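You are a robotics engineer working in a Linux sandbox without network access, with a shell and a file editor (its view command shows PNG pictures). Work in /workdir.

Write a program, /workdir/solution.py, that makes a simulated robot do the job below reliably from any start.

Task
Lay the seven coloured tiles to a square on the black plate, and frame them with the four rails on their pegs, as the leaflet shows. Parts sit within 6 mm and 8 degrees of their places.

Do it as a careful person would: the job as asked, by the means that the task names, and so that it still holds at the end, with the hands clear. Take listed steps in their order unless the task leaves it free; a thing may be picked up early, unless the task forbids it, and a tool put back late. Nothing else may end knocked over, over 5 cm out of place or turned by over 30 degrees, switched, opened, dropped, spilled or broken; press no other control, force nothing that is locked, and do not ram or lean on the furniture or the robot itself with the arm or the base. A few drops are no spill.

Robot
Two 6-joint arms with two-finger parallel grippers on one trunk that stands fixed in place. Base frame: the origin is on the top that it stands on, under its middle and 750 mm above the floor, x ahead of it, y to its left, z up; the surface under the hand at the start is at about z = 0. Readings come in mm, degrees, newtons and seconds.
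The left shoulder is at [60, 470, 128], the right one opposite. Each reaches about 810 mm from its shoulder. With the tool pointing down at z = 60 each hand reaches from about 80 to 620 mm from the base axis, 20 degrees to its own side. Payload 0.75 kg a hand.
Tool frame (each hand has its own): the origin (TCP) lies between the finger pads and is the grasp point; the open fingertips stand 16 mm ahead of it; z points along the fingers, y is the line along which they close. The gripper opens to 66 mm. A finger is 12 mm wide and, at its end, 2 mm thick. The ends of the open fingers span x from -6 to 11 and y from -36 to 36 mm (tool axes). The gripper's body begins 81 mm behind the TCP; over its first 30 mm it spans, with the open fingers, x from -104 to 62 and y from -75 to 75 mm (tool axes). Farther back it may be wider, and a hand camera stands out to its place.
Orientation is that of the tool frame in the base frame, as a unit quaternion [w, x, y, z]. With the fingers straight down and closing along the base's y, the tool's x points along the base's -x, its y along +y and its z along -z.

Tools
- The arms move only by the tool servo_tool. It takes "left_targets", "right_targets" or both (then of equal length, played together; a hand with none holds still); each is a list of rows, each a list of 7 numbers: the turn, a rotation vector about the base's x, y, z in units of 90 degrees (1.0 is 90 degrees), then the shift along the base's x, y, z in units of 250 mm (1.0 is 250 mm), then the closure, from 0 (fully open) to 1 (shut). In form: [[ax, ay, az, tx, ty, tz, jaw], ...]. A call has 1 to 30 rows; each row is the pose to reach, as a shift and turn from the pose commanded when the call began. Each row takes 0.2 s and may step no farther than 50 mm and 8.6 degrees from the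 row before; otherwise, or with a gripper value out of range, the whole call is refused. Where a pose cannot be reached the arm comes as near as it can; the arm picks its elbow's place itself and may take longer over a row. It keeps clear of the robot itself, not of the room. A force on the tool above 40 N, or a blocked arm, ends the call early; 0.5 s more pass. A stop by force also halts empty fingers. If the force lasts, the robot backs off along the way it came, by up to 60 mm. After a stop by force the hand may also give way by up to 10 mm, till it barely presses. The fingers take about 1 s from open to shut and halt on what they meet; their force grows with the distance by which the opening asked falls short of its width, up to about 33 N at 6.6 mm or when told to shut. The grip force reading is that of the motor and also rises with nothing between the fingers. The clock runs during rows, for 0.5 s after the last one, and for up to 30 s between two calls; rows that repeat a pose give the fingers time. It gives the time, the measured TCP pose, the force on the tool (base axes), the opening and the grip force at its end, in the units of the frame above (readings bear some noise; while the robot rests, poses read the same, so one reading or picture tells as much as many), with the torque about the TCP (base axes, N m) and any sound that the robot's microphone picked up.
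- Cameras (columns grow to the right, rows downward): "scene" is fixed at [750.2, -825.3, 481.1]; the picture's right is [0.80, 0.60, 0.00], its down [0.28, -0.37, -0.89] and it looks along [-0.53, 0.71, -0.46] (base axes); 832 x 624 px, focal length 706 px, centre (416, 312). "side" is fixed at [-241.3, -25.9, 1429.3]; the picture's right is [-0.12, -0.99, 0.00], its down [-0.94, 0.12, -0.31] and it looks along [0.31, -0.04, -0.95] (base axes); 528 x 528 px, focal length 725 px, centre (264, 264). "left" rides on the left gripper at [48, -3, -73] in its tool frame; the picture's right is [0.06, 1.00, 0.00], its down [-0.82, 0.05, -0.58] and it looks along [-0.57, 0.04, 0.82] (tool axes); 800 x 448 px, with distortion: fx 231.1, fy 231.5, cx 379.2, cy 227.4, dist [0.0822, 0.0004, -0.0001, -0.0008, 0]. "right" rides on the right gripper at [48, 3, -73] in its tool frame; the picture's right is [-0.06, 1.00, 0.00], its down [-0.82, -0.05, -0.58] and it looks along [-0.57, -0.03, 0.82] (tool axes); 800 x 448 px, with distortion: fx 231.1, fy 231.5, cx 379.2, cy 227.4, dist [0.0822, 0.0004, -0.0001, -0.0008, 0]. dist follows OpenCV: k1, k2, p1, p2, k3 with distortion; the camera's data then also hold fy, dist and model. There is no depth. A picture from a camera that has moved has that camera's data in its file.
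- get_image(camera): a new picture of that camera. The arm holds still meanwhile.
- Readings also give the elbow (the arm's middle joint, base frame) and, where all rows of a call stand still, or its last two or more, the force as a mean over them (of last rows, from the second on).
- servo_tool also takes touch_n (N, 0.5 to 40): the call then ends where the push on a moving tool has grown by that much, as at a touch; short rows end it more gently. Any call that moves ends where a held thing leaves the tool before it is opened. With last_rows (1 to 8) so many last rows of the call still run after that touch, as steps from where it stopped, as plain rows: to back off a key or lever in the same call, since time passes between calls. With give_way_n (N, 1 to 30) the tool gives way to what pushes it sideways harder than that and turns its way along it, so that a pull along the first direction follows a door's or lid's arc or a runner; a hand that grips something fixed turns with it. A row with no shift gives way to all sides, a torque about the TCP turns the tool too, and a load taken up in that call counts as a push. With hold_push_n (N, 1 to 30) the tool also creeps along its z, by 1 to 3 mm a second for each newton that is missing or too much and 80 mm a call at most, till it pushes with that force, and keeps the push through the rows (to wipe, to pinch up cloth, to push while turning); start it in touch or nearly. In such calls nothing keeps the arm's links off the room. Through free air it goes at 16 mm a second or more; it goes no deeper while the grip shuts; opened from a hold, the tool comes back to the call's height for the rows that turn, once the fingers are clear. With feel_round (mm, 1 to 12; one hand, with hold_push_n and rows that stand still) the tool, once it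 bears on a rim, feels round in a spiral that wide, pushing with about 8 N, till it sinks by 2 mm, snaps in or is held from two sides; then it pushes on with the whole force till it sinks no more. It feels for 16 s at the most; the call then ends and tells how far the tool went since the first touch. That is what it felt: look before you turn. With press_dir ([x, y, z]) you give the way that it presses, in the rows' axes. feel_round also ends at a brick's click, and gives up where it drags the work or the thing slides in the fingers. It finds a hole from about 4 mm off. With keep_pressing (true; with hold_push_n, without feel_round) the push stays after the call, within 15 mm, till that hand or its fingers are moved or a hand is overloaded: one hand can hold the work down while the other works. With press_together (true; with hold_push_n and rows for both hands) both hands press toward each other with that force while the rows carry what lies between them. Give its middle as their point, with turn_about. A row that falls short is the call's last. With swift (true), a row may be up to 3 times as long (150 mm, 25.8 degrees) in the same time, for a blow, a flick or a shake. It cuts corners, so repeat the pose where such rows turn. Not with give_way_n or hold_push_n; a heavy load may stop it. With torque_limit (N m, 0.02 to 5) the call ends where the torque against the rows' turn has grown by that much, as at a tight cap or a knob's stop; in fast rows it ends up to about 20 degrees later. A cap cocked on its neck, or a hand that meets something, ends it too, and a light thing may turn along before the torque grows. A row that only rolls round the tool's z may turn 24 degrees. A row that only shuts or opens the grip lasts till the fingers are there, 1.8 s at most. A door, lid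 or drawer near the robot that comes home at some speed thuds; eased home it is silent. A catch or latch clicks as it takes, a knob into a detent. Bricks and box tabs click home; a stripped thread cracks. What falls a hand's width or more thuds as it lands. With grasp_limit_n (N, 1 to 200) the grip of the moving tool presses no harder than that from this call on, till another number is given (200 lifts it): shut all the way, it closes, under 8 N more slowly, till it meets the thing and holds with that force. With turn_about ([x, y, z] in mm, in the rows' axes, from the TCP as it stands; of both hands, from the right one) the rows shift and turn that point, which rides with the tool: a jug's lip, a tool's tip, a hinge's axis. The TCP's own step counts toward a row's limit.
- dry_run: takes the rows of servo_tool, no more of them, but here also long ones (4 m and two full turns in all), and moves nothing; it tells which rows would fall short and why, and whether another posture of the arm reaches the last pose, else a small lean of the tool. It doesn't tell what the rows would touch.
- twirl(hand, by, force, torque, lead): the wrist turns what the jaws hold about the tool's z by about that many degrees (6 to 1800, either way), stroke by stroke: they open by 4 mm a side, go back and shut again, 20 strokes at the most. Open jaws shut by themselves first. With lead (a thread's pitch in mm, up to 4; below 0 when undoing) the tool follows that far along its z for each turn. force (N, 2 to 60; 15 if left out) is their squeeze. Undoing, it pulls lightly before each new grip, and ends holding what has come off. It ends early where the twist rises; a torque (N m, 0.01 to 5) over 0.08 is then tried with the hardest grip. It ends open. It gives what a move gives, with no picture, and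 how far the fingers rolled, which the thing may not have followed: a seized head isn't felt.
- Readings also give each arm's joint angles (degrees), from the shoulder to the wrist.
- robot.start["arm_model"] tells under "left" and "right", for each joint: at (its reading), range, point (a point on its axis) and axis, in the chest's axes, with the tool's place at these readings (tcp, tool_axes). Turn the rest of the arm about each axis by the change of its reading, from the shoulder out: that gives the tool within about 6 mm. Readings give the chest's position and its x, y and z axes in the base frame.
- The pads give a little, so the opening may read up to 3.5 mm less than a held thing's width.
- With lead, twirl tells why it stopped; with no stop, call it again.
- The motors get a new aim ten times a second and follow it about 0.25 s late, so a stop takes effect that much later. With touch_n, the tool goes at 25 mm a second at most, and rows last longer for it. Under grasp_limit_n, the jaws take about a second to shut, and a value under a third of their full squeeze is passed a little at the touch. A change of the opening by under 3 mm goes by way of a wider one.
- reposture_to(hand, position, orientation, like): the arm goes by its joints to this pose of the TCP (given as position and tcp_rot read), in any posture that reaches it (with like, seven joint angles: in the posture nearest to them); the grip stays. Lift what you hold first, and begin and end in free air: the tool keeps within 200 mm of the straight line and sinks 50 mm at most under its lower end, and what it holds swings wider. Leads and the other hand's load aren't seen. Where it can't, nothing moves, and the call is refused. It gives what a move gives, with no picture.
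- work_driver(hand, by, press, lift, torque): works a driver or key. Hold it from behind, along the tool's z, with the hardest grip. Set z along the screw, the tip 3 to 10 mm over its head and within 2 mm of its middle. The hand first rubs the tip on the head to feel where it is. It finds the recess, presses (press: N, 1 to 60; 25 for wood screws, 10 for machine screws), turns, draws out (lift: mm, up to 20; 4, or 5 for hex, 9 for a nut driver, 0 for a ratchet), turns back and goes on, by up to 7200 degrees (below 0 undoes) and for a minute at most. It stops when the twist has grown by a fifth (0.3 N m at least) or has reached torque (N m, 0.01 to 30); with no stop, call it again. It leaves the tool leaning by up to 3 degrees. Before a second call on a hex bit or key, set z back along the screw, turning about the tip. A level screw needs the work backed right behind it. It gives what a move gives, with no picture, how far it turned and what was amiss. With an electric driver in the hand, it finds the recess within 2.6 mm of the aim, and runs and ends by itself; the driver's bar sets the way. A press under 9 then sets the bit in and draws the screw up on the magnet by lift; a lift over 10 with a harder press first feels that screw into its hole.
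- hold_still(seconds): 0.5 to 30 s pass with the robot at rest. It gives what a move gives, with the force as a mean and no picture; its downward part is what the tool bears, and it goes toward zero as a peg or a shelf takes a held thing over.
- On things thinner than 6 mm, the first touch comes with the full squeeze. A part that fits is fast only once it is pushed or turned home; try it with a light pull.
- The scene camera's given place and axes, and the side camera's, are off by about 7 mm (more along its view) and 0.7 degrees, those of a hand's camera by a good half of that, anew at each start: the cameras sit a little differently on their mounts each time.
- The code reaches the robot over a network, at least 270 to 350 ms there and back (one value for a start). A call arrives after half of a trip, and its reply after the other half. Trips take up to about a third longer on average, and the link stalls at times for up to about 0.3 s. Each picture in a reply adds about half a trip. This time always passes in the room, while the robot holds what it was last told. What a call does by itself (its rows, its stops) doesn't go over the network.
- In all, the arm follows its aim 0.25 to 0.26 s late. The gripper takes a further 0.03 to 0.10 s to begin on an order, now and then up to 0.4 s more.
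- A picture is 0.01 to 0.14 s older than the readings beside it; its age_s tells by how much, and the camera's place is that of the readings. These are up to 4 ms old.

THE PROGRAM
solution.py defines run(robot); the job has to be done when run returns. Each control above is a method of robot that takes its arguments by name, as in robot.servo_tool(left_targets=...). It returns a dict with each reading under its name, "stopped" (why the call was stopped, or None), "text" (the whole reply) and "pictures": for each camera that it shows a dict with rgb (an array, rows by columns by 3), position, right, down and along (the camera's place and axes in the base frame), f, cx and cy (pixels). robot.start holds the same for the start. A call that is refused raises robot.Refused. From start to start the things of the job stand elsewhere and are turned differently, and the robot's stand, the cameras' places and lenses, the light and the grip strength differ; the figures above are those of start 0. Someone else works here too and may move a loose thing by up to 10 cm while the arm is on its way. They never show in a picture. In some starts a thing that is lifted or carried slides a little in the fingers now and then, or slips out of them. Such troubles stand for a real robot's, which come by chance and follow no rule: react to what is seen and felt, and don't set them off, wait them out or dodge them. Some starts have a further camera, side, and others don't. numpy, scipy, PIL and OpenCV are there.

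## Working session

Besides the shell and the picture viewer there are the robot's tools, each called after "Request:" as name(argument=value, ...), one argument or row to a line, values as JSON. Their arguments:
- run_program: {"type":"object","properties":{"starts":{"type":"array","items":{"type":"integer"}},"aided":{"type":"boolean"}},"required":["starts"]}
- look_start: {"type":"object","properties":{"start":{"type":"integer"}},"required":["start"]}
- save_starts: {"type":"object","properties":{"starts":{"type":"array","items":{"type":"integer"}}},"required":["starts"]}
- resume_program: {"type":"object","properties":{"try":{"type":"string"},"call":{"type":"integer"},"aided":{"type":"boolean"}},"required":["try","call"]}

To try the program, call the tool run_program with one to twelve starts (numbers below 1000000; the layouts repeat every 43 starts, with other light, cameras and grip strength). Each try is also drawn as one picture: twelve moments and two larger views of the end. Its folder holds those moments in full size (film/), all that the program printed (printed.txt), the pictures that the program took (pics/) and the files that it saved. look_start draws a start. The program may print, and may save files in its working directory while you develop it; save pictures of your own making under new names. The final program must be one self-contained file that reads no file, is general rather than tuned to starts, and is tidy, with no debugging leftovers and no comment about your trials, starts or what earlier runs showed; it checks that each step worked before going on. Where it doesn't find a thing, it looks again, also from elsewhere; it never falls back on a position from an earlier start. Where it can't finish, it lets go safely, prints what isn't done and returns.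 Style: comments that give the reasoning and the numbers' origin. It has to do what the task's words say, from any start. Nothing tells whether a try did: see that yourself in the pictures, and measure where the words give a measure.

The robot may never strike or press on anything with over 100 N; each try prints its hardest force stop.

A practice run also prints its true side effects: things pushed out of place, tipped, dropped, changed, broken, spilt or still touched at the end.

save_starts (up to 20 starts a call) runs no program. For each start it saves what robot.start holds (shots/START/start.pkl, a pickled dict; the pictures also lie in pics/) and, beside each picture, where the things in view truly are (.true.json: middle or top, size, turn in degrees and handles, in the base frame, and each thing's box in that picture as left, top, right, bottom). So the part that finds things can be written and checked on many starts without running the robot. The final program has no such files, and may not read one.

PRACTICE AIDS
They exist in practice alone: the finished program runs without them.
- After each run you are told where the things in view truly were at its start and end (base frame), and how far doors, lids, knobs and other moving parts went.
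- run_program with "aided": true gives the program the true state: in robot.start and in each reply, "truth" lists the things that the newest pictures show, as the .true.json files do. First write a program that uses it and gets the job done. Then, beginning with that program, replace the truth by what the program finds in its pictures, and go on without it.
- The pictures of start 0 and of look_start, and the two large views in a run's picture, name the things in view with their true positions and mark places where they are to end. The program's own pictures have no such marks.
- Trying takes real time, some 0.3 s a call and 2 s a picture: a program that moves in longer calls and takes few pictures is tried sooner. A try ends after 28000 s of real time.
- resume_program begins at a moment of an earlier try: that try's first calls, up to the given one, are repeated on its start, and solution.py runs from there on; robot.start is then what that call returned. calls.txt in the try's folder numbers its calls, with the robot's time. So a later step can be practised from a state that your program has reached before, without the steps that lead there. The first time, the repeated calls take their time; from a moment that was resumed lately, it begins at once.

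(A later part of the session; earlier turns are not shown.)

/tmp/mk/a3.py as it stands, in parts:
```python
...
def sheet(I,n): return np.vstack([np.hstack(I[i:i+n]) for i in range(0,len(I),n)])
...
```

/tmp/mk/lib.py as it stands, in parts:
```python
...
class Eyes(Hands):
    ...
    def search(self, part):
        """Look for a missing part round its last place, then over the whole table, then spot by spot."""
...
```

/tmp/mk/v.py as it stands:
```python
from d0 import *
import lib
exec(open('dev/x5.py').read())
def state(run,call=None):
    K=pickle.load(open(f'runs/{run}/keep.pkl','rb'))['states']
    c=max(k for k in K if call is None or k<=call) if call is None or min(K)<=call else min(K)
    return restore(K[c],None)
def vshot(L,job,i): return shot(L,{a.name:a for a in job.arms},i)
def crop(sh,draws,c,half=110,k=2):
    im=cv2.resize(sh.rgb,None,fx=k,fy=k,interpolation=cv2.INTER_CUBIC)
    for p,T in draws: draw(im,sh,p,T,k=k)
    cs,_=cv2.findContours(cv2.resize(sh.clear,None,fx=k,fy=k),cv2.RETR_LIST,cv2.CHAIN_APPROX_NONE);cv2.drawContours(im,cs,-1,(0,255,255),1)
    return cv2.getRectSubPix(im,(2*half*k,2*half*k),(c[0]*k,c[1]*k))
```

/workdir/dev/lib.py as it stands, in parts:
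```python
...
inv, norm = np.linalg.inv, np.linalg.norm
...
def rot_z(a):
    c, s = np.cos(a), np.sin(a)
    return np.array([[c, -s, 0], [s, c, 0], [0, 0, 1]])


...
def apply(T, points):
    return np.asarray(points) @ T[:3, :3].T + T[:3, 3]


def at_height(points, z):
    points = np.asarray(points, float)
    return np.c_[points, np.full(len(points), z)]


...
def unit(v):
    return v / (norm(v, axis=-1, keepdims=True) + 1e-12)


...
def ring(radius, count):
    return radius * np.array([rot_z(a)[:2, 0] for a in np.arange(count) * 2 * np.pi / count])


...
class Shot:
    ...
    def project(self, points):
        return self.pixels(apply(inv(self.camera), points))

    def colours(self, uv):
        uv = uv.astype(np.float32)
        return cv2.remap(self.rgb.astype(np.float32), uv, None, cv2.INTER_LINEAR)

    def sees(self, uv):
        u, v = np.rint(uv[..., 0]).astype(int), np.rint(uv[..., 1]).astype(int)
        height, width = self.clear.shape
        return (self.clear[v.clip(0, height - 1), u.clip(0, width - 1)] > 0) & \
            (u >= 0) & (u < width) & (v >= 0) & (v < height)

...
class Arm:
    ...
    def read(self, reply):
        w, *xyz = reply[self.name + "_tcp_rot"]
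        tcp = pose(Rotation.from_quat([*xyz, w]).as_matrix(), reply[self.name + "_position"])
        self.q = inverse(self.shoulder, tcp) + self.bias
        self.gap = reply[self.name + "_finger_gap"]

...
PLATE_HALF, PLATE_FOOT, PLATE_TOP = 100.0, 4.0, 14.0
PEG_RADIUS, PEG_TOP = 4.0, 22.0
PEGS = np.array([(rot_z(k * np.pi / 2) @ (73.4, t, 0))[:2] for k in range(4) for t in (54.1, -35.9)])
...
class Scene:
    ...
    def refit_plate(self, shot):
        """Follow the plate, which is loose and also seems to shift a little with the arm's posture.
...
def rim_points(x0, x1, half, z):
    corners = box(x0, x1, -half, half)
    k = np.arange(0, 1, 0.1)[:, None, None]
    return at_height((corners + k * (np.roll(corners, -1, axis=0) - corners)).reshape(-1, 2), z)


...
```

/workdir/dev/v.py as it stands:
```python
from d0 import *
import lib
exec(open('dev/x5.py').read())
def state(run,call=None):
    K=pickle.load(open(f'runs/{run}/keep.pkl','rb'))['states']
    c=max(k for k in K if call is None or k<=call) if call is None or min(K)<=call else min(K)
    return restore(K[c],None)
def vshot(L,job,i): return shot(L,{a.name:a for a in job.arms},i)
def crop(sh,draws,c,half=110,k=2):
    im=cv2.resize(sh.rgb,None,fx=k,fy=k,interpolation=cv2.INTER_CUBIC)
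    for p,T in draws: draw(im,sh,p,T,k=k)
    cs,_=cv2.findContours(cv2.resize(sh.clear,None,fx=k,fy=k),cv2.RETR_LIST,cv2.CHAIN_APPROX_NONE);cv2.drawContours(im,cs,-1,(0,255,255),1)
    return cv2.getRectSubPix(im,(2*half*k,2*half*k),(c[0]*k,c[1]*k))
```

```bash
cd /workdir; grep "entry\|seat\|held rail\|TROUBLE\|fetch rail\|relocate\|overhang\|calibrated\|touch" runs/046_start318/notes.txt | cut -c1-130 | awk '/held/{h=$0; next} /entry/{print h} {print}' | head -150
```

```text
[41] calibrated right [0.91 0.72 0.63 1.31 0.76 0.87] [-0.    0.18 -0.09  1.93  0.8   5.56 -0.    0.    3.02  1.1  -0.25 -0.   -0.
[54] calibrated left [0.96 0.71 0.66 1.3  0.76 0.87 1.03 1.   0.8  0.66 1.19 1.06] [-1.05 -0.06 -0.21  2.58  2.02  0.27 -0.41  0.7
[60] touch right [-30.  10.] -0.0 1.12 [-0.6 -1.2 13.6]
[67] touch left [-30.  10.] 0.0 0.65 [ 2.  -2.1 14.2]
[179] fetch rail right 0.98 0.0
[195]   held rail [-0.1   0.14  1.3  -0.04 -0.22 -0.51] 1.0 0.89 gap 16.8
[197]   entry [0. 0.] [-0.33 -0.02  1.18] [ 1.4  1.5 -1.1]
[198]   seat 3.0 [1.37 1.46 8.46] [ 3.9  6.1 14. ]
[200]   held rail [-0.19  0.1   1.67 -0.05  0.05 -0.21] 0.96 0.75 gap 16.8
[204]   entry [0. 0.] [-0.61 -0.42  0.44] [-4.4 -5.9 -3.3]
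[205]   seat 3.0 [-0.89  0.16  7.43] [-4.1 -4.  10.9]
[207]   held rail [-0.2   0.12  1.62 -0.04  0.17 -0.18] 0.98 0.98 gap 16.8
[211]   entry [0. 0.] [0.19 0.12 0.94] [ 4.7  4.9 -0.3]
[212]   seat 3.0 [1.07 0.44 8.45] [-3.  -3.1 10.2]
[214]   held rail [-0.24  0.12  1.65 -0.03  0.43 -0.11] 1.0 0.83 gap 16.8
[217]   entry [0.9 0. ] [-0.09  1.23  0.1 ] [ 3.4  5.2 -0.9]
[218]   seat 3.0 [0.3  1.61 8.49] [3.6 4.7 5. ]
[220]   held rail [-0.26  0.11  1.78 -0.03  0.63 -0.14] 1.0 1.0 gap 16.8
[222]   entry [0.  0.9] [1.42 0.77 4.8 ] [-0.2  0.1  1.2]
[224]   held rail [-0.26  0.12  1.68 -0.03  0.67 -0.1 ] 1.0 1.0 gap 16.8
[226]   entry [-0.9  0. ] [ 0.15 -0.82  0.69] [ 6.8  9.7 -0.6]
[227]   seat 3.0 [-0.1  -0.55  5.07] [-0.7 -0.6  7.8]
[228]   seat -2.0 [ 0.15 -0.25  5.15] [-6.4 -8.4  8.4]
[230]   held rail [-0.76  0.04  2.89 -0.08  3.3  -0.11] 0.94 1.0 gap 16.8
[234]   entry [-0.  -0.9] [-0.73  0.86  0.63] [ 7.8 10.1  2.3]
[235]   seat 3.0 [-0.59  0.87  8.66] [ 1.1  2.6 14.2]
[237]   held rail [-0.8   0.09  2.39 -0.02  3.76  0.28] 1.0 0.63 gap 16.8
[240]   entry [1.5 0. ] [0.2  0.31 1.92] [-5.6 -6.4 -3. ]
[241]   seat 3.0 [1.29 0.74 8.7 ] [ -6.9 -10.    9.2]
[243]   held rail [-0.78  0.09  2.29 -0.01  3.74  0.13] 1.0 1.0 gap 16.8
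[245]   entry [0.46 1.43] [0.11 0.1  0.41] [ 2.8  2.8 -0.4]
[246]   seat 3.0 [1.3  1.18 8.32] [-8.  -8.1  9.1]
[248]   held rail [-0.84  0.09  2.43 -0.03  4.04 -0.  ] 1.0 1.0 gap 16.8
[252]   entry [-1.21  0.88] [ 0.13 -0.61  0.81] [ 2.1  2.2 -0.6]
[253]   seat 3.0 [1.26 0.54 8.24] [ 3.3  3.9 10.8]
[255]   held rail [-0.87  0.1   2.44 -0.03  4.31 -0.05] 0.98 0.98 gap 16.8
[259]   entry [-1.21 -0.88] [0.49 0.94 1.21] [-5.8 -8.  -2.1]
[260]   seat 3.0 [1.63 2.34 8.35] [ 4.   5.9 15.1]
[262]   held rail [-0.9   0.1   2.52 -0.04  4.65 -0.1 ] 0.98 0.98 gap 16.8
[265]   entry [ 0.46 -1.43] [ 1.36 -0.76  0.36] [-4.1 -4.6 -1.3]
[265] TROUBLE a rail does not go onto its pegs 
[275] fetch rail right 1.12 0.0
[295]   held rail [-0.13 -0.21 -0.17  0.05 -0.09  0.09] 1.0 1.0 gap 16.8
[298]   entry [0. 0.] [ 0.33 -0.32  3.54] [2.7 3.9 0.2]
[300]   held rail [-0.16 -0.16 -0.13  0.04 -0.02  0.1 ] 1.0 0.55 gap 16.8
[303]   entry [0. 0.] [ 0.62 -1.64  1.55] [-6.3 -7.6 -3.2]
[305]   held rail [-0.19 -0.17 -0.17  0.06  0.16  0.03] 1.0 1.0 gap 16.8
[308]   entry [0. 0.] [-0.06  0.8   0.6 ] [ 2.8  5.4 -0.1]
[309]   seat 3.0 [0.91 1.86 8.63] [ 2.1  3.6 12.1]
[311]   held rail [-0.12 -0.12  0.32  0.02 -0.13 -0.06] 1.0 1.0 gap 16.8
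[314]   entry [0.9 0. ] [ 0.08 -0.16  3.22] [-1.4 -3.1 -1.2]
[316]   held rail [-0.12 -0.13  0.23  0.02 -0.22 -0.06] 0.98 0.98 gap 16.8
[319]   entry [0.  0.9] [-0.37  1.78 -0.01] [ 8.6 13.3  2.7]
[321]   held rail [-0.13 -0.13  0.26  0.02 -0.27 -0.08] 1.0 1.0 gap 16.8
[324]   entry [-0.9  0. ] [ 1.07 -0.7   0.2 ] [6.4 7.6 0.2]
[325]   seat 3.0 [2.15 0.37 8.2 ] [ 2.6  4.1 13. ]
[327]   held rail [-0.12 -0.12  0.39  0.02 -0.26 -0.05] 0.98 0.98 gap 16.8
[329]   entry [-0.  -0.9] [ 0.01 -1.47  0.56] [-3.1 -5.1 -3. ]
[331]   held rail [-0.16 -0.14  0.34  0.01 -0.1  -0.05] 0.96 0.96 gap 16.8
[333]   entry [1.5 0. ] [-1.16  0.51 -0.17] [6.3 9.5 3.7]
[334]   seat 3.0 [-1.08  0.78  8.22] [ 4.7  7.2 10. ]
[336]   held rail [-0.15 -0.12  0.51  0.02 -0.22  0.05] 1.0 1.0 gap 16.8
[340]   entry [0.46 1.43] [ 1.17  0.69 -0.04] [ 7.8 10.1  1.6]
[341]   seat 3.0 [1.41 0.88 8.27] [-3.4 -4.4  9. ]
[343]   held rail [-0.11 -0.13  0.56  0.03 -0.47 -0.06] 1.0 1.0 gap 16.8
[345]   entry [-1.21  0.88] [ 0.55 -0.52 -0.13] [5.8 8.1 1.3]
[346]   seat 3.0 [ 0.85 -0.38  8.05] [-6.  -6.8  9.8]
[348]   held rail [-0.07 -0.1   0.66  0.02 -0.57  0.05] 1.0 1.0 gap 16.8
[352]   entry [-1.21 -0.88] [-0.58  0.33 -0.25] [ 2.3  4.6 -0.8]
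[353]   seat 3.0 [0.2  0.61 7.44] [-7.2 -9.   8. ]
[355]   held rail [-0.07 -0.12  0.7   0.03 -0.7  -0.15] 1.0 1.0 gap 16.8
[358]   entry [ 0.46 -1.43] [ 0.14 -0.01  0.05] [5.4 8.3 0.4]
[359]   seat 3.0 [0.33 0.22 8.26] [ 8.1 10.1  6.7]
[359] TROUBLE a rail does not go onto its pegs 
[374] fetch rail right 1.13 0.0
[389]   held rail [-0.07 -0.15  0.62  0.03 -0.02 -0.22] 1.0 1.0 gap 16.8
[392]   entry [0. 0.] [-0.74  0.07  2.95] [-6.5 -8.9 -0.9]
[394]   held rail [-0.08 -0.16  0.55  0.04 -0.09 -0.16] 1.0 1.0 gap 16.8
[398]   entry [0. 0.] [0.77 0.38 5.02] [-7.6 -9.2 -2. ]
[400]   held rail [-0.08 -0.15  0.56  0.03 -0.08 -0.13] 1.0 0.59 gap 16.8
[403]   entry [0. 0.] [0.19 0.   0.49] [-5.  -4.7 -3.3]
[404]   seat 3.0 [1.77 0.81 7.89] [ 4.   6.3 12.8]
[406]   held rail [ 0.01 -0.11  0.96  0.04 -0.5  -0.09] 1.0 1.0 gap 16.8
[409]   entry [0.9 0. ] [-0.77  0.91  0.69] [ 1.8  4.  -0.7]
[410]   seat 3.0 [1.24 2.48 8.2 ] [ 3.7  6.1 13. ]
[412]   held rail [ 0.06 -0.1   1.06  0.05 -0.77 -0.13] 1.0 1.0 gap 16.8
[416]   entry [0.  0.9] [ 0.76  0.19 -0.01] [8.  9.5 0.8]
[417]   seat 3.0 [1.55 0.57 8.49] [ 4.8  6.5 11.8]
[419]   held rail [ 0.08 -0.11  1.03  0.04 -0.96 -0.11] 1.0 1.0 gap 16.8
[421]   entry [-0.9  0. ] [-0.41  0.68  3.05] [ 1.9  3.2 -0.7]
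[423]   held rail [ 0.09 -0.12  1.    0.03 -1.   -0.1 ] 1.0 1.0 gap 16.8
[427]   entry [-0.  -0.9] [0.16 0.82 2.79] [-2.  -0.9 -0.1]
[428]   seat 3.0 [1.14 0.95 8.04] [-4.1 -6.   7.3]
[430]   held rail [ 0.11 -0.11  1.15  0.02 -1.15 -0.07] 1.0 1.0 gap 16.8
[432]   entry [1.5 0. ] [-0.17 -0.22  0.17] [-5.1 -6.6 -2.6]
[433]   seat 3.0 [1.9  0.74 8.26] [ 4.   5.7 13.3]
[435]   held rail [ 0.16 -0.07  1.4   0.01 -1.41 -0.01] 1.0 0.87 gap 16.8
[438]   entry [0.46 1.43] [-0.26 -0.23  2.55] [-4.6 -6.9 -2. ]
[439]   seat 3.0 [1.52 0.77 7.83] [ 4.1  5.6 13.3]
[441]   held rail [ 0.18 -0.08  1.44  0.02 -1.6  -0.06] 1.0 1.0 gap 16.8
[444]   entry [-1.21  0.88] [ 0.43 -0.12  2.34] [1.2 1.9 0.1]
[445]   seat 3.0 [ 0.84 -0.4   7.31] [ 3.5  4.6 13.5]
[447]   held rail [ 0.24 -0.08  1.51  0.03 -1.9  -0.04] 1.0 1.0 gap 16.8
[451]   entry [-1.21 -0.88] [-0.02  0.4   3.07] [-1.8 -1.6 -0.8]
[453]   held rail [ 0.2  -0.09  1.37  0.02 -1.77 -0.03] 1.0 1.0 gap 16.8
[455]   entry [ 0.46 -1.43] [-0.78  0.94  3.24] [ 4.1  4.8 -0.2]
[455] TROUBLE a rail does not go onto its pegs 
[466] fetch rail right 1.17 0.0
[482]   held rail [ 0.39  0.16  1.19 -0.05 -0.36  0.1 ] 1.0 0.59 gap 16.8
[485]   entry [0. 0.] [0.22 0.17 4.72] [2.9 4.2 0.2]
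[487]   held rail [ 0.4   0.16  1.17 -0.05 -0.38  0.05] 1.0 1.0 gap 16.8
[490]   entry [0. 0.] [-1.18  0.17 -0.3 ] [ 2.3  3.1 -1.7]
[491]   seat 3.0 [-1.51 -0.39  7.49] [ 2.6  4.8 12.4]
[493]   held rail [ 0.36  0.13  1.34 -0.05 -0.22 -0.1 ] 1.0 1.0 gap 16.8
[497]   entry [0. 0.] [ 0.13  0.07 -0.08] [-3.8 -2.9 -0.7]
[498]   seat 3.0 [1.63 1.44 8.23] [-2.  -1.6 12.4]
[500]   held rail [ 0.3   0.11  1.58 -0.04  0.09 -0.12] 0.98 0.98 gap 16.8
[502]   entry [0.9 0. ] [-0.1  -0.07  1.5 ] [ 1.4  2.7 -0.4]
[503]   seat 3.0 [0.96 0.5  8.1 ] [ 0.3  1.  10.3]
[505]   held rail [ 0.31  0.12  1.6  -0.04  0.15 -0.12] 1.0 0.98 gap 16.8
[508]   entry [0.  0.9] [ 0.9  -0.51  1.47] [ 1.5  2.8 -0.7]
[509]   seat 3.0 [1.94 0.95 8.27] [ 3.8  5.9 14. ]
[511]   held rail [ 0.29  0.11  1.71 -0.06  0.37 -0.15] 1.0 1.0 gap 16.8
[515]   entry [-0.9  0. ] [0.75 0.42 0.08] [-1.2 -2.  -0.6]
[516]   seat 3.0 [1.43 1.15 8.39] [0.9 0.1 4. ]
[518]   held rail [ 0.27  0.12  1.73 -0.04  0.49 -0.15] 1.0 1.0 gap 16.8
[520]   entry [-0.  -0.9] [2.06 0.72 2.32] [ 6.2  8.3 -0.4]
[522]   held rail [ 0.29  0.13  1.72 -0.05  0.4  -0.14] 1.0 1.0 gap 16.8
[525]   entry [1.5 0. ] [-0.64  0.7  -0.1 ] [ 0.7  1.7 -1.6]
[526]   seat 3.0 [0.26 0.94 8.18] [ 4.   6.6 13.7]
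[528]   held rail [ 0.3   0.12  1.85 -0.03  0.33 -0.1 ] 1.0 1.0 gap 16.8
[532]   entry [0.46 1.43] [ 1.22 -0.93  0.81] [-3.9 -6.1 -2.9]
[534]   held rail [ 0.33  0.12  1.88 -0.04  0.31 -0.1 ] 1.0 1.0 gap 16.8
[537]   entry [-1.21  0.88] [ 1.47 -0.28  0.69] [ 0.4 -0.3 -2.5]
[539]   held rail [ 0.35  0.12  1.86 -0.05  0.31 -0.1 ] 1.0 1.0 gap 16.8
[541]   entry [-1.21 -0.88] [-0.54  0.19  2.18] [-2.7 -4.9 -0.8]
[542]   seat 3.0 [-0.75 -0.09  1.82] [-1.1 -1.1  3.5]
[543]   seat -2.0 [-0.55 -0.04  0.53] [-2.  -1.4  6.7]
[544]   seated [-1.95 -0.6   0.06  0.01] 0.16
[551] fetch rail right 1.49 0.0
[566]   held rail [ 1.71  0.05 -0.02 -0.02 -0.48 -0.01] 1.0 1.0 gap 16.8
[569]   entry [0. 0.] [ 0.58  0.4  -0.52] [ 2.1  2.5 -1. ]
[570]   seat 3.0 [ 0.57 -0.07  2.1 ] [0.5 2.1 4. ]
[571]   seat -2.0 [0.62 0.24 0.59] [ 1.1  1.7 13.5]
[572]   seated [ 0.63  0.06  0.69 -0.07] 0.41
[586] relocate pink left 6.96 3.12 to [140. 105.   0.] 60.0
[668] relocate blue left 0.0 0.0 to [140.   92.5   0. ] -150.0
[1059] overhang [0.25, 0.83, -1.92, -1.62]
[1059] fetch rail left 1.5 1.5
[1076]   held rail [-0.22 -0.    0.73  0.   -0.4   0.07] 0.98 0.98 gap 16.8
```

```bash
cd /workdir; awk '/fetch red/{f=1} f{print} /fetch purple/{exit}' runs/046_start337/notes.txt | grep "red\|TROUBLE\|pushed\|nudge\|closed" | grep -v "  laid\|measure" | cut -c1-170 | head -70
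```

```text
[416] fetch red left 1.09 0.0
[425]   closed 30.4 31.6
[427]   held red [-0.06  0.63 -1.32  0.08 -0.01 -0.04] 1.0 1.0 gap 30.4
[429]   held red [ 0.02  0.18 -0.41 -0.01 -0.04  0.04] 0.87 0.87 gap 30.4
[431]   held red [ 0.08  0.33 -0.55  0.02 -0.07  0.02] 0.89 0.89 gap 30.4
[441]   inspected red [-7.81 14.7   1.23 -0.41] 0.03 False
[441] nudge red 2 left 2.12 0.0 at -7.5 from [-7.81 14.7   1.23 -0.41]
[448]   pushed 30.43 30.0 height 2.75 gave [ 0.   -0.21  0.2 ] force [-0.3  1.  -0.9]
[455]   inspected red [0.83 5.47 1.13 0.14] 0.04 False
[455] TROUBLE the red tile cannot be slid into its place 
[463] relocate red left 24.0 0.0 to [190.  55.   0.] 180.0
[474]   closed 0.0 31.6
[475] TROUBLE the fingers did not close on the red tile 
[482] spot red 0.81 17 False 0.84 [281.6   63.55  17.74] 0.01
[488]   inspected red [1.17 5.47 1.06 0.07] 0.04 False
[488] TROUBLE the red tile cannot be slid into its place 
[496] relocate red left 24.0 0.0 to [190.  55.   0.] 0.0
[508]   closed 0.0 31.6
[509] TROUBLE the fingers did not close on the red tile 
[516] spot red 0.79 17 False 0.84 [286.72  66.42  17.24] 0.01
[522]   inspected red [ 6.14  8.35  1.05 -0.42] 0.04 False
[522] nudge pink 0 left 0.27 1.2 at -0.0 from [ 0.84  4.97  0.72 -0.22]
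[530]   pushed 15.95 15.7 height 2.03 gave [-3.12 -0.83  0.3 ] force [-2.2  2.4 -1.4]
[537]   inspected red [ 3.33  8.3   1.13 -0.97] 0.04 False
[537] nudge orange 0 left 0.6 0.0 at 1.5 from [ 3.07 -0.24  0.88 -0.89]
[544]   pushed 11.69 12.0 height 2.92 gave [-0.22 -0.23  0.2 ] force [-1.3  1.9 -2.7]
[551]   inspected red [ 0.54  7.53  1.11 -0.49] 0.04 False
[551] nudge red 0 left 2.42 0.0 at -7.5 from [ 0.54  7.53  1.11 -0.49]
[558]   pushed 10.99 11.0 height 2.67 gave [-0.1 -0.2  0.1] force [ 1.1 -1.1 -0.3]
[565]   inspected red [ 1.31  6.16  1.11 -0.52] 0.04 False
[565] nudge pink 0 left 0.38 1.8 at -0.0 from [ 0.5   0.43  1.02 -0.18]
[572]   pushed 11.69 11.3 height 2.19 gave [-0.87 -0.49 -0.09] force [ 1.4 -2.8  0.9]
[579]   inspected red [ 0.09  6.57  1.07 -0.65] 0.05 False
[579] nudge red 0 left 2.64 0.6 at -7.5 from [ 0.09  6.57  1.07 -0.65]
[587]   pushed 10.4 10.0 height 2.37 gave [-0.1 -0.1  0.1] force [ 0.9 -2.1 -0.1]
[594]   inspected red [ 1.25  5.29  1.16 -0.44] 0.03 False
[594] nudge orange 0 left 0.76 0.6 at 3.0 from [ 0.87 -0.95  0.93 -0.55]
[601]   pushed 10.9 11.0 height 3.1 gave [-0.14 -0.29  0.11] force [-1.   0.4 -1.4]
[608]   inspected red [-0.97  4.27  1.1  -0.69] 0.06 False
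```

```bash
cd /workdir; sed -n '/^def plate_edges/,/^def calibrate/p' src/p4_plate.py; awk '{split($1,x,/[\[\]]/); if (x[2]>=530 && x[2]<=551) print}' runs/046_start318/notes.txt | cut -c1-150
```

```text
def plate_edges(shot, T, reach, bodies, sides):
    """Sightings of the plate's outline against the lighter table, and how many there should be."""
    def judge(inner, outer):
        warmer = (outer - inner) @ (1.0, 0.5, -0.5)
        return ramp(warmer, 15, 50) * (np.ptp(inner, axis=-1) < 50)

    M = inv(shot.camera) @ T
    eye, sightings, wanted = inv(M)[:3, 3], [], 0
    beside = [body.footprint for body in bodies if body.T is not None and body.middle[2] < PLATE_TOP]
    for k in sides:
        R = rot_z(k * np.pi / 2)
        t = np.arange(-94.0, 95, 4)
        t = t[abs(t) > (45 if k == 2 else -1)]          # the label lies along the near edge
        z = PLATE_FOOT if eye @ R[:, 0] > PLATE_HALF else PLATE_TOP
        points = np.c_[np.full(len(t), PLATE_HALF), t, np.full(len(t), z)] @ R.T
        points = points[shot.shows(apply(T, points), bodies)]
        for footprint in beside:        # the shade between the plate and a thing beside it is as dark as the plate
            points = points[outside(apply(T, points), footprint) > 15]
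        index, planes, count = shot.trace(M, points, R[:, 1], R[:, 0], reach, judge)
        sightings.append((shot, shot.camera, points[index], planes, np.full(len(index), 0.3)))
        wanted += count
    return sightings, wanted


def plate_pegs(shot, T, reach, bodies):
    """Sightings of the pegs' heads: bright blobs of the expected size."""
    circle = at_height(ring(PEG_RADIUS, 12), 0)
    points, planes = [], []
    for peg in at_height(PEGS, PEG_GLINT):
        rim = shot.project(apply(T, peg + circle))
        if not (shot.sees(rim).all() and shot.shows(apply(T, peg + 1.5 * circle[::3]), bodies).all()):
            continue
        middle = rim.mean(axis=0)
        half = int(abs(rim - middle).max() + reach)
        red = cv2.getRectSubPix(shot.rgb, (2 * half + 1, 2 * half + 1), tuple(middle))[..., 0].astype(np.float32)
        ground = np.percentile(red, 35)
        bright = red[red > ground + 30]
        if len(bright) < 5:
            continue
        fine = cv2.resize(red, None, fx=4, fy=4)
        _, _, stats, centres = cv2.connectedComponentsWithStats(
            np.uint8(fine > 0.6 * ground + 0.4 * np.percentile(bright, 40)))
        area = 16 * cv2.contourArea(np.float32(rim))
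        for (x, y, w, h, size), centre in zip(stats[1:], centres[1:]):
            if 0.5 < size / area < 1.7 and min(x, y) > 0 and max(x + w, y + h) < len(fine):
                uv = shot.project(apply(T, peg)) + (centre + 0.5) / 4 - 0.5 - half
                points += [peg, peg]
                planes.append(shot.planes(np.array([uv, uv]), np.eye(2)))
                break
    return [(shot, shot.camera, np.array(points), np.vstack(planes), np.full(len(points), 2.0))] if points else []


def plate_rails(shot, T, reach, bodies):
    """Sightings of the mounted rails. They have half a millimetre of play on their pegs, and so less say."""
    sightings, wanted = [], 0
    for rail in bodies:
        if rail.is_rail and rail.laid:
            found, count = part_sightings(shot, rail, T @ rail.home, reach, bodies, False)
            sightings += [(shot, camera, apply(rail.home, points), planes, 0.2 * weights)
                          for _, camera, points, planes, weights in found]
            wanted += count
    return sightings, wanted


def fit_plate(shot, prior, doubt, reaches, bodies=(), doubted=None):
    """The plate's pose as this picture has it, that pose's information, and the sightings: good, wanted."""
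    T = prior
    for reach in reaches:
        sightings, wanted = plate_edges(shot, T, reach, bodies, [k for k in range(4) if k != doubted or reach < 3])
        if reach < 7:
            rails, count = plate_rails(shot, T, reach, bodies)
            sightings, wanted = sightings + rails + plate_pegs(shot, T, reach + 3, bodies), wanted + count
        T, information, miss = fit_pose(T, sightings, prior, doubt, max(0.6, reach / 4))
    return T, information, int(np.sum(abs(miss) < 1)), wanted


def firmness(fit):
    """How well a fit of the plate is borne out; a peg counts as much as 13 points of an edge."""
    return np.trace(fit[1][:2, :2])


def catch_plate(shot, prior, doubt, reaches):
    """A fit from a rough guess. A shadow may pass for one of the edges, so each is left out in turn."""
    return max((fit_plate(shot, prior, doubt, reaches, doubted=k) for k in (None, 0, 1, 2, 3)), key=firmness)


def calibrate(arms, views, plate):
[530]   rehearse [-0.54 -0.53 -4.57]
[531]   rehearse [-0.17 -0.85 -2.87]
[532]   entry [0.46 1.43] [ 1.22 -0.93  0.81] [-3.9 -6.1 -2.9]
[534]   held rail [ 0.33  0.12  1.88 -0.04  0.31 -0.1 ] 1.0 1.0 gap 16.8
[534]   plate [325.14 -22.35] [-0.09 -0.24  0.16 -0.02 -0.01  0.02] 24 24
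[535]   rehearse [-0.59 -0.47 -1.52]
[536]   rehearse [-0.87  0.34 -0.52]
[537]   entry [-1.21  0.88] [ 1.47 -0.28  0.69] [ 0.4 -0.3 -2.5]
[539]   held rail [ 0.35  0.12  1.86 -0.05  0.31 -0.1 ] 1.0 1.0 gap 16.8
[539]   plate [325.14 -22.35] [-0.13 -0.25  0.16 -0.02 -0.01  0.03] 24 25
[540]   rehearse [-0.23  0.16  0.12]
[541]   entry [-1.21 -0.88] [-0.54  0.19  2.18] [-2.7 -4.9 -0.8]
[542]   seat 3.0 [-0.75 -0.09  1.82] [-1.1 -1.1  3.5]
[543]   seat -2.0 [-0.55 -0.04  0.53] [-2.  -1.4  6.7]
[544]   held rail [ 0.36  0.13  1.75 -0.02  0.04 -0.26] 1.0 1.0 gap 16.8
[544]   plate [325.14 -22.35] [-0.11 -0.2   0.24 -0.   -0.01 -0.05] 27 29
[544]   seated [-1.95 -0.6   0.06  0.01] 0.16
[545]   release 4.0 tips [71.56  7.73 19.56]
[546]   released 26.0 tips [71.66  7.83 19.86]
[548] move right [310.14 -22.35 105.  ] 0.0 1 miss [-0.45  0.6  -0.84] None
[549]   plate [322.26 -22.52] [ 0.    0.   -0.45 -0.01  0.07  0.  ] 157 159
[550] move right [325.14 -37.35 105.  ] 90.0 1 miss [ 1.94 -1.61  0.72] None
[551]   plate [322.26 -22.52] [ 0.69  0.59 -0.1   0.02 -0.01 -0.01] 154 151
[551]   measure rail [395.86 -12.27  14.34] 91.16 tilt 0.06 1.0 0.2 [1.   1.03]
[551]   inspected rail [0.34 0.05 0.34 0.3 ] 0.06 False
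[551] KEPT
[551] fetch rail right 1.49 0.0
```

```bash
cd /workdir; cat > dev/seat.py <<'E'
import sys; sys.path.insert(0,'dev')
from v import *
import lib
lib.note=lambda *a:print(*a)
run=sys.argv[1];L=log(run);ims=[]
P=[i for i,e in enumerate(L) if e[0]=='get_image']
for c in map(int,sys.argv[2:]):
    job=state(run,c);sc=job.scene;i=min(P,key=lambda p:abs(p-c));sh=vshot(L,job,i)
    sc.parts=[p for p in sc.parts if not p.is_rail or p.laid]
    sc.refit_plate(sh);sc.refit_plate(sh)
    k=3;im=cv2.resize(sh.rgb,None,fx=k,fy=k,interpolation=cv2.INTER_CUBIC)
    def line(pts,col):
        uv=sh.project(apply(sc.plate.T,pts));ok=sh.sees(uv)
        for p in uv[ok]: cv2.circle(im,tuple(np.int32((p+.5)*k-.5).tolist()),1,col,-1)
    line(rim_points(-100,100,100,14),(0,255,255))
    for t in np.arange(-100,101,4):
        line(np.array([(t,100,14),(t,-100,14),(100,t,14),(-100,t,14.)]),(0,255,255))
    for p in PEGS: line(at_height(ring(PEG_RADIUS,12)+p,PEG_TOP),(255,0,0))
    ims.append(im[:330*k,100*k:660*k])
sheet(ims,1,1)
E
python3 dev/seat.py 046_start318 539 
```

```text
  plate [322.3  -22.74] [ 0.26  0.41  0.23  0.02 -0.03  0.04] 21 31
  plate [322.3  -22.74] [ 0.26  0.41  0.23  0.02 -0.03  0.04] 21 31
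```

View /workdir/v/a.png

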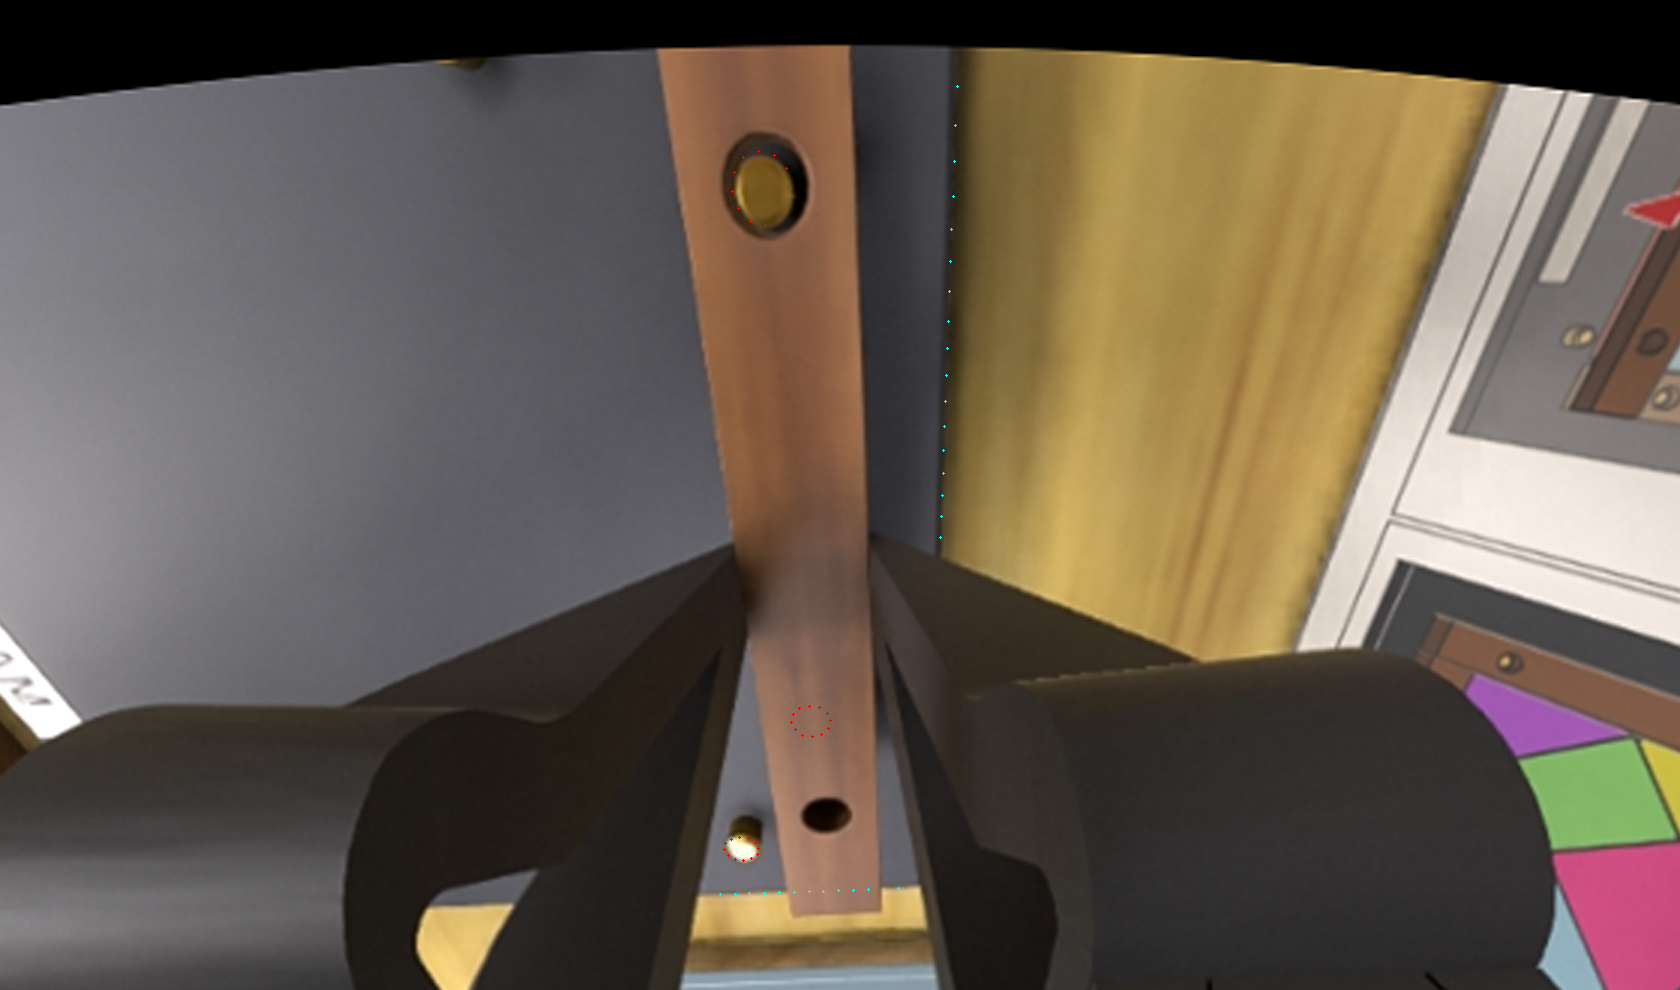

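```bash
cd /workdir; grep "  plate\|TROUBLE\|fetch" runs/046_start318/notes.txt | awk '{split($1,x,/[\[\]]/); if (x[2]<=500) print}' | cut -c1-110 | awk '{k=$3 $4; if (k!=p) print; p=k}' | head -40; sed -n '/def trace/,/^def /p' src/p2_camera.py;  sed -n '/^def fit_pose/,/^class /p' src/p2_camera.py src/p4_plate.py | head -50
```

```text
[57]   plate [322.3  -22.74] [-0.25 -0.63 -0.38 -0.03  0.04  0.07] 57 49
[162]   plate [322.37 -21.02] [ 0.    0.   -0.36  0.04 -0.05 -0.  ] 138 124
[165]   plate [322.42 -22.65] [ 0.    0.   -0.22  0.05 -0.06 -0.  ] 80 72
[179] fetch rail right 0.98 0.0
[193]   plate [322.42 -22.65] [-0.07  0.1  -0.07  0.01  0.01  0.03] 20 26
[195]   plate [324.92 -23.15] [ 0.    0.    0.02 -0.    0.   -0.  ] 23 23
[220]   plate [324.72 -23.13] [ 0.   -0.   -0.    0.    0.01 -0.  ] 19 24
[237]   plate [324.81 -23.02] [ 0.  0. -0.  0.  0.  0.] 22 24
[265] TROUBLE a rail does not go onto its pegs 
[267]   plate [324.81 -23.02] [ 0.17  0.02  0.    0.   -0.   -0.02] 22 25
[275] fetch rail right 1.12 0.0
[293]   plate [324.81 -23.02] [ 0.22  0.08 -0.03  0.01  0.   -0.01] 23 25
[295]   plate [324.77 -23.38] [ 0.    0.    0.01 -0.    0.    0.  ] 21 25
[336]   plate [324.9  -23.04] [ 0.    0.   -0.01  0.    0.    0.  ] 18 24
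[343]   plate [324.83 -22.57] [ 0.    0.   -0.01  0.    0.    0.  ] 21 25
[359] TROUBLE a rail does not go onto its pegs 
[361]   plate [324.83 -22.57] [-0.09  0.02 -0.02 -0.    0.    0.1 ] 21 24
[374] fetch rail right 1.13 0.0
[387]   plate [324.83 -22.57] [ 0.1   0.05 -0.03  0.    0.    0.06] 22 24
[400]   plate [324.78 -22.77] [ 0.    0.    0.01 -0.    0.    0.  ] 20 25
[423]   plate [325.13 -23.21] [-0.    0.    0.01 -0.    0.01  0.  ] 21 24
[455] TROUBLE a rail does not go onto its pegs 
[457]   plate [326.01 -23.39] [ 0.    0.    0.01 -0.   -0.    0.  ] 18 26
[466] fetch rail right 1.17 0.0
[480]   plate [326.01 -23.39] [-0.11  0.08 -0.06  0.01  0.   -0.03] 24 25
[482]   plate [324.84 -22.74] [ 0.    0.   -0.02  0.    0.01 -0.  ] 21 23
[500]   plate [325.14 -22.8 ] [ 0.  0.  0.  0.  0. -0.] 20 24
    def trace(self, T, points, along, outward, reach, judge, masked=True):
        """Look for a body's edge across each of its points; T is the body in the camera's frame.

        judge(inner, outer) rates the colours on both sides of a candidate. Returns the
        indices of the points that found an edge, their planes, and how many were in view.
        """
        uv = self.pixels(apply(T, points))
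        step = self.pixels(apply(T, points + 0.1 * along)) - uv
        n = unit(np.c_[step[:, 1], -step[:, 0]])
        n *= np.sign(np.sum(n * (self.pixels(apply(T, points + 0.1 * outward)) - uv), axis=1))[:, None]
        index = np.flatnonzero(self.sees(uv) if masked else uv[:, 0] > 0)
        if not len(index):
            return index, np.zeros((0, 3)), 0
        uv, n = uv[index], n[index]
        s = np.arange(-reach - 3, reach + 3.1, 0.5)
        ray = uv[:, None] + s[:, None] * n[:, None]
        sideways = np.c_[n[:, 1], -n[:, 0]][:, None]
        profile = self.colours(np.vstack([ray - sideways, ray, ray + sideways]))
        profile = profile.reshape(3, len(uv), -1, 3).mean(axis=0)
        slope = norm(profile[:, 7:-3] - profile[:, 3:-7], axis=2)
        rating = judge(profile[:, :-10], profile[:, 10:])
        s, rows = s[5:-5], np.arange(len(uv))
        peak = (slope >= np.roll(slope, 1, axis=1)) & (slope >= np.roll(slope, -1, axis=1)) & (slope > 8)
        score = (np.sqrt(slope) * rating * peak / (1 + (s / (1.5 * reach)) ** 2))[:, 1:-1]
        best = score.argmax(axis=1) + 1
        a, b, c = (slope[rows, best + k] for k in (-1, 0, 1))
        found = uv + (s[best] + 0.25 * (a - c) / np.minimum(a - 2 * b + c, -1e-6))[:, None] * n
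        good = (score.max(axis=1) > 0) & (rating[rows, best] > 0.3)
        if masked:
            good &= self.sees(found)
        return index[good], self.planes(found[good], n[good]), len(index)


def ramp(value, low, high):
def fit_pose(T, sightings, prior, doubt, scale):
    """Move the body pose T until its points lie in the planes in which they were seen.

    A sighting is (shot, camera pose, body points, planes, weights). doubt is the prior's
    covariance, in the body's axes; scale is the miss in pixels that halves a
    point's say. Returns the pose, its information matrix and the misses in pixels.
    """
    for _ in range(5):
        rows, misses, weights = [np.zeros((0, 6))], [np.zeros(0)], [np.zeros(0)]
        for shot, camera, points, planes, weight in sightings:
            M = inv(camera) @ T
            seen = apply(M, points)
            gain = shot.f / np.maximum(seen[:, 2], 5)
            miss = np.sum(planes * seen, axis=1) * gain
            n = (planes * gain[:, None] - np.outer(miss * gain / shot.f, (0, 0, 1))) @ M[:3, :3]
            rows.append(np.c_[n, np.cross(points, n)])
            misses.append(miss)
            weights.append(weight / (1 + (miss / scale) ** 2))
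        J, miss, w = np.vstack(rows), np.concatenate(misses), np.concatenate(weights)
        information = J.T @ (J * w[:, None]) / scale ** 2
        pull = J.T @ (w * miss) / scale ** 2 + inv(doubt) @ twist_of(inv(prior) @ T)
        T = T @ twist(-np.linalg.solve(information + inv(doubt), pull))
    return T, information, miss


def spread(xy, z, tilt, yaw):
    """A pose's covariance, from standard deviations in mm and degrees."""
    return np.diag([xy, xy, z, tilt * DEG, tilt * DEG, yaw * DEG]) ** 2


def find_mount(shots, nominal):
    """The camera's pose in the hand frame, from the outlines of the dark fingers."""
    def judge(inner, outer):
        return ramp(outer.max(axis=-1) - inner.max(axis=-1), 25, 60) * (np.ptp(inner, axis=-1) < 45)

    T = prior = inv(nominal)
    for reach, scale in ((24, 8), (14, 4), (7, 2), (3, 0.7), (2, 0.4)):
        sightings, wanted = [], 0
        for shot in shots:
            for side in (-1, 1):
                outwards = ((1, 0, 0), (0, -side, 0), (0, -side, 0))
                for (a, b), last, outward in zip(finger_edges(shot.gap, side), (0.5, 0.85, 0.7), outwards):
                    points = a + np.linspace(0.15, last, 10)[:, None] * (b - a)
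                    index, planes, count = shot.trace(T, points, unit(b - a), np.array(outward), reach, judge, False)
                    sightings.append((shot, np.eye(4), points[index], planes, np.ones(len(index))))
                    wanted += count
        T, _, miss = fit_pose(T, sightings, prior, spread(4, 5, 0.35, 0.35), scale)
    if np.sum(abs(miss) < 1) < 0.4 * wanted:
        raise Trouble("the fingers are not where the hand camera should see them")
    return inv(T)
```

```bash
cd /workdir; cat > /tmp/d.py <<'E'
import sys; sys.path.insert(0,'dev')
from v import *
import lib
run='046_start318';L=log(run);job=state(run,100);sc=job.scene
sh=vshot(L,job,539);sc.parts=[];sc.refit_plate(sh)
print(sh.arm.tint)
for y in (10,30,50):
    uv=sh.project(apply(sc.plate.T,np.array([(100,y,14.),(101,y,14)])))
    n=unit(uv[1]-uv[0]);print(y,uv[0],norm(uv[1]-uv[0]))
    print(np.int32(sh.colours(uv[0]+np.arange(-6,16,1.5)[:,None]*n)).T)
E
python3 /tmp/d.py; sed -n '/^class Shot/,/def trace/p' src/p2_camera.py
```

```text
  plate [322.3  -22.74] [ 0.26  0.41  0.23  0.02 -0.03  0.04] 21 31
[1.01 1.   1.07]
10 [413.91 161.09] 1.882354981058808
class Shot:
    """A hand camera's picture, freed of distortion, with the arm's state at that moment."""

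    def __init__(self, arm, picture, q):
        self.arm, self.q, self.gap = arm, q, arm.gap
        # The given centre counts from the picture's corner, OpenCV from the first pixel's middle.
        self.f, self.centre = picture["f"], np.array([picture["cx"], picture["cy"]]) - 0.5
        K = np.array([[self.f, 0, self.centre[0]], [0, self.f, self.centre[1]], [0, 0, 1]])
        lens = K.copy()
        lens[1, 1] = picture.get("fy", self.f)
        height, width = picture["rgb"].shape[:2]
        u, v = cv2.initUndistortRectifyMap(lens, np.array(picture.get("dist", np.zeros(5)), float),
                                           None, K, (width, height), cv2.CV_32FC1)
        self.rgb = cv2.remap(np.ascontiguousarray(picture["rgb"][..., :3], np.uint8), u, v, cv2.INTER_CUBIC)
        self.lit = ((u > 2) & (u < width - 3) & (v > 2) & (v < height - 3)).astype(np.uint8)
        # Exposure changes from picture to picture; the yellow table, where it shows, is the yardstick.
        sample = np.float32(self.rgb[::5, ::5])
        hue, saturation, value = cv2.split(cv2.cvtColor(sample, cv2.COLOR_RGB2HSV))
        table = sample[(abs(hue - 44) < 11) & (abs(saturation - 0.53) < 0.18) & (value > 80)]
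        self.table = np.median(table, axis=0) if len(table) > 300 else 1.15 * TABLE_COLOUR
        self.light = self.table[1] * TABLE_COLOUR[0] / TABLE_COLOUR[1]
        self.update()

    def update(self):
        """Take the camera's place and the fingers' shadow from the arm's present calibration."""
        self.hand = self.arm.hand_at(self.q)
        self.camera = self.hand @ self.arm.mount
        hidden = np.zeros_like(self.lit)
        for side in (-1, 1):
            e = self.pixels(apply(inv(self.arm.mount), finger_edges(self.gap, side)))
            # Past the measured edges the finger is taken as wide as the picture and as long.
            low = e[2, 0] + 6 * (e[2, 1] - e[2, 0])
            far = self.centre[0] + side * 2000
            outline = [e[0, 1], e[0, 0], e[1, 0], e[1, 1], low, (far, low[1]), (far, e[0, 1, 1])]
            cv2.fillPoly(hidden, [np.int32(outline)], 1)
        self.clear = self.lit & (1 - cv2.dilate(hidden, np.ones((7, 7), np.uint8)))

    def pixels(self, points):
        """Project points that are given in the camera's frame."""
        depth = points[..., 2:]
        return np.where(depth > 5, self.f * points[..., :2] / np.maximum(depth, 5) + self.centre, -999)

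    def project(self, points):
        return self.pixels(apply(inv(self.camera), points))

    def colours(self, uv):
        uv = uv.astype(np.float32)
        return cv2.remap(self.rgb.astype(np.float32), uv, None, cv2.INTER_LINEAR)

    def sees(self, uv):
        u, v = np.rint(uv[..., 0]).astype(int), np.rint(uv[..., 1]).astype(int)
        height, width = self.clear.shape
        return (self.clear[v.clip(0, height - 1), u.clip(0, width - 1)] > 0) & \
            (u >= 0) & (u < width) & (v >= 0) & (v < height)

    def shows(self, points, bodies):
        """Which points are in the picture, with no finger and none of these bodies in front of them."""
        seen = self.sees(self.project(points))
        for body in bodies:
            if body.T is not None and seen.any() and norm(body.T[:2, 3] - points[:, :2].mean(axis=0)) < 300:
                seen &= ~body.hides(self.camera[:3, 3], points)
        return seen

    def planes(self, uv, n):
        """Normals of the planes through the lens and the image lines (point uv, normal n)."""
        return np.c_[n, -np.sum(n * (uv - self.centre), axis=1) / self.f]

    def trace(self, T, points, along, outward, reach, judge, masked=True):Traceback (most recent call last):
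  File "/tmp/d.py", line 10, in <module>
    print(np.int32(sh.colours(uv[0]+np.arange(-6,16,1.5)[:,None]*n)).T)
                   ~~~~~~~~~~^^^^^^^^^^^^^^^^^^^^^^^^^^^^^^^^^^^^^^
  File "/workdir/dev/lib.py", line 278, in colours
    return cv2.remap(self.rgb.astype(np.float32), uv, None, cv2.INTER_LINEAR)
           ~~~~~~~~~^^^^^^^^^^^^^^^^^^^^^^^^^^^^^^^^^^^^^^^^^^^^^^^^^^^^^^^^^
cv2.error: OpenCV(4.12.0) /io/opencv/modules/imgproc/src/imgwarp.cpp:1821: error: (-215:Assertion failed) ((map1.type() == CV_32FC2 || map1.type() == CV_16SC2) && map2.empty()) || (map1.type() == CV_32FC1 && map2.type() == CV_32FC1) in function 'remap'
```

```bash
cd /workdir; cat > /tmp/d.py <<'E'
import sys; sys.path.insert(0,'dev')
from v import *
import lib
lib.note=lambda *a:None
for run,c in (('046_start318',539),('046_start318',549),('046_start312',None),('045_start258',None),('046_start337',None),('045_start278',None)):
    L=log(run);job=state(run,100);sc=job.scene
    if c is None:
        c=int(re.search(r'\[(\d+)\]   entry',open(f'runs/{run}/notes.txt').read())[1]) if (re:=__import__('re')) else 0
        c=max(i for i in range(c) if L[i][0]=='get_image')
    sh=vshot(L,job,c);sc.parts=[];sc.refit_plate(sh)
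    print(run,c,sh.arm.tint)
    for k in range(4):
      for y in (-60,-20,20,60):
        R=rot_z(k*np.pi/2);eye=apply(inv(sc.plate.T),sh.camera[:3,3]);z=PLATE_FOOT if eye@R[:,0]>100 else 14
        uv=sh.project(apply(sc.plate.T,np.array([(100,y,z),(101,y,z)])@R.T))
        if not sh.sees(uv).all(): continue
        n=unit(uv[1]-uv[0]);P=sh.colours((uv[0]+np.arange(-6,13,1.5)[:,None]*n)[None])[0]
        print(k,y,z,'R',np.int32(P[:,0]),'w',np.int32(100*(P[:,0]-P[:,2])/(P[:,0]+P[:,2]+20)))
        break
E
python3 /tmp/d.py
```

```text
046_start318 539 [1.01 1.   1.07]
0 20 14 R [ 61  64  61  47  55  70  79  93 108 117 123 126 127] w [-2 -3 -1  2 18 30 35 34 34 35 35 35 35]
3 60 14 R [112 111 112 112 181 223 226 228 226 225 221 215 205] w [-1 -2 -1  6 20 29 33 33 32 31 31 32 32]
046_start318 549 [1.01 1.   1.07]
0 -60 14 R [134  87  66  63 115 177 183 186 194 204 213 219 223] w [23 12  0  4 20 25 30 31 31 31 31 32 33]
1 -20 14 R [ 65  66  65  66 108 153 158 164 168 170 173 176 177] w [-3 -2 -3  3 21 30 34 34 34 34 34 34 34]
3 -60 14 R [ 99 101 103  98 161 253 255 255 255 254 254 253 254] w [-1 -1  0  0  1  0  0  0  0  0  0  0  0]
046_start312 102 [1.   1.   1.03]
0 20 14 R [ 51  52  51  53  74  95 102 110 116 122 126 132 137] w [-4 -3 -2  6 21 29 34 34 34 34 34 33 32]
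2 20 14 R [212 213 220 241 249 228 228 252 255 255 254 254 255] w [0 1 0 0 1 1 1 1 1 1 1 1 1]
3 60 14 R [ 80  80  80  90 134 171 181 182 184 182 181 177 168] w [-2 -2 -2  6 20 28 32 32 32 32 32 32 33]
045_start258 83 [0.96 1.   1.12]
0 20 14 R [ 41  46  56  63  74  92 104 110 114 117 119 121 127] w [-3 11 24 28 29 28 27 28 29 30 31 29 28]
3 60 14 R [136 136 134 136 137 139 138 143 175 172 168 150 122] w [20 20 20 21 23 24 24 27 25 28 28 29 29]
046_start337 101 [1.   1.   1.04]
0 20 14 R [ 53  53  52  51  70  89  98 108 116 122 128 131 135] w [-4 -4 -2  4 18 27 32 33 32 32 32 33 33]
3 60 14 R [160 161 161 162 163 164 167 166 166 185 196 194 183] w [24 25 25 25 26 28 28 29 30 30 30 31 32]
045_start278 101 [1.02 1.   0.98]
0 20 14 R [28 29 31 34 53 72 77 80 83 83 88 92 94] w [-1  0  0  9 23 30 33 34 34 36 34 34 34]
2 20 14 R [133 164 177 152 132 138 142 141 143 142 145 143 144] w [ 1  1  1  5 16 26 30 31 31 32 31 32 33]
3 60 14 R [ 78  82  80  81  89  93  92  97 103 104 105 102  99] w [14 14 14 17 20 24 28 31 32 32 32 34 33]
```

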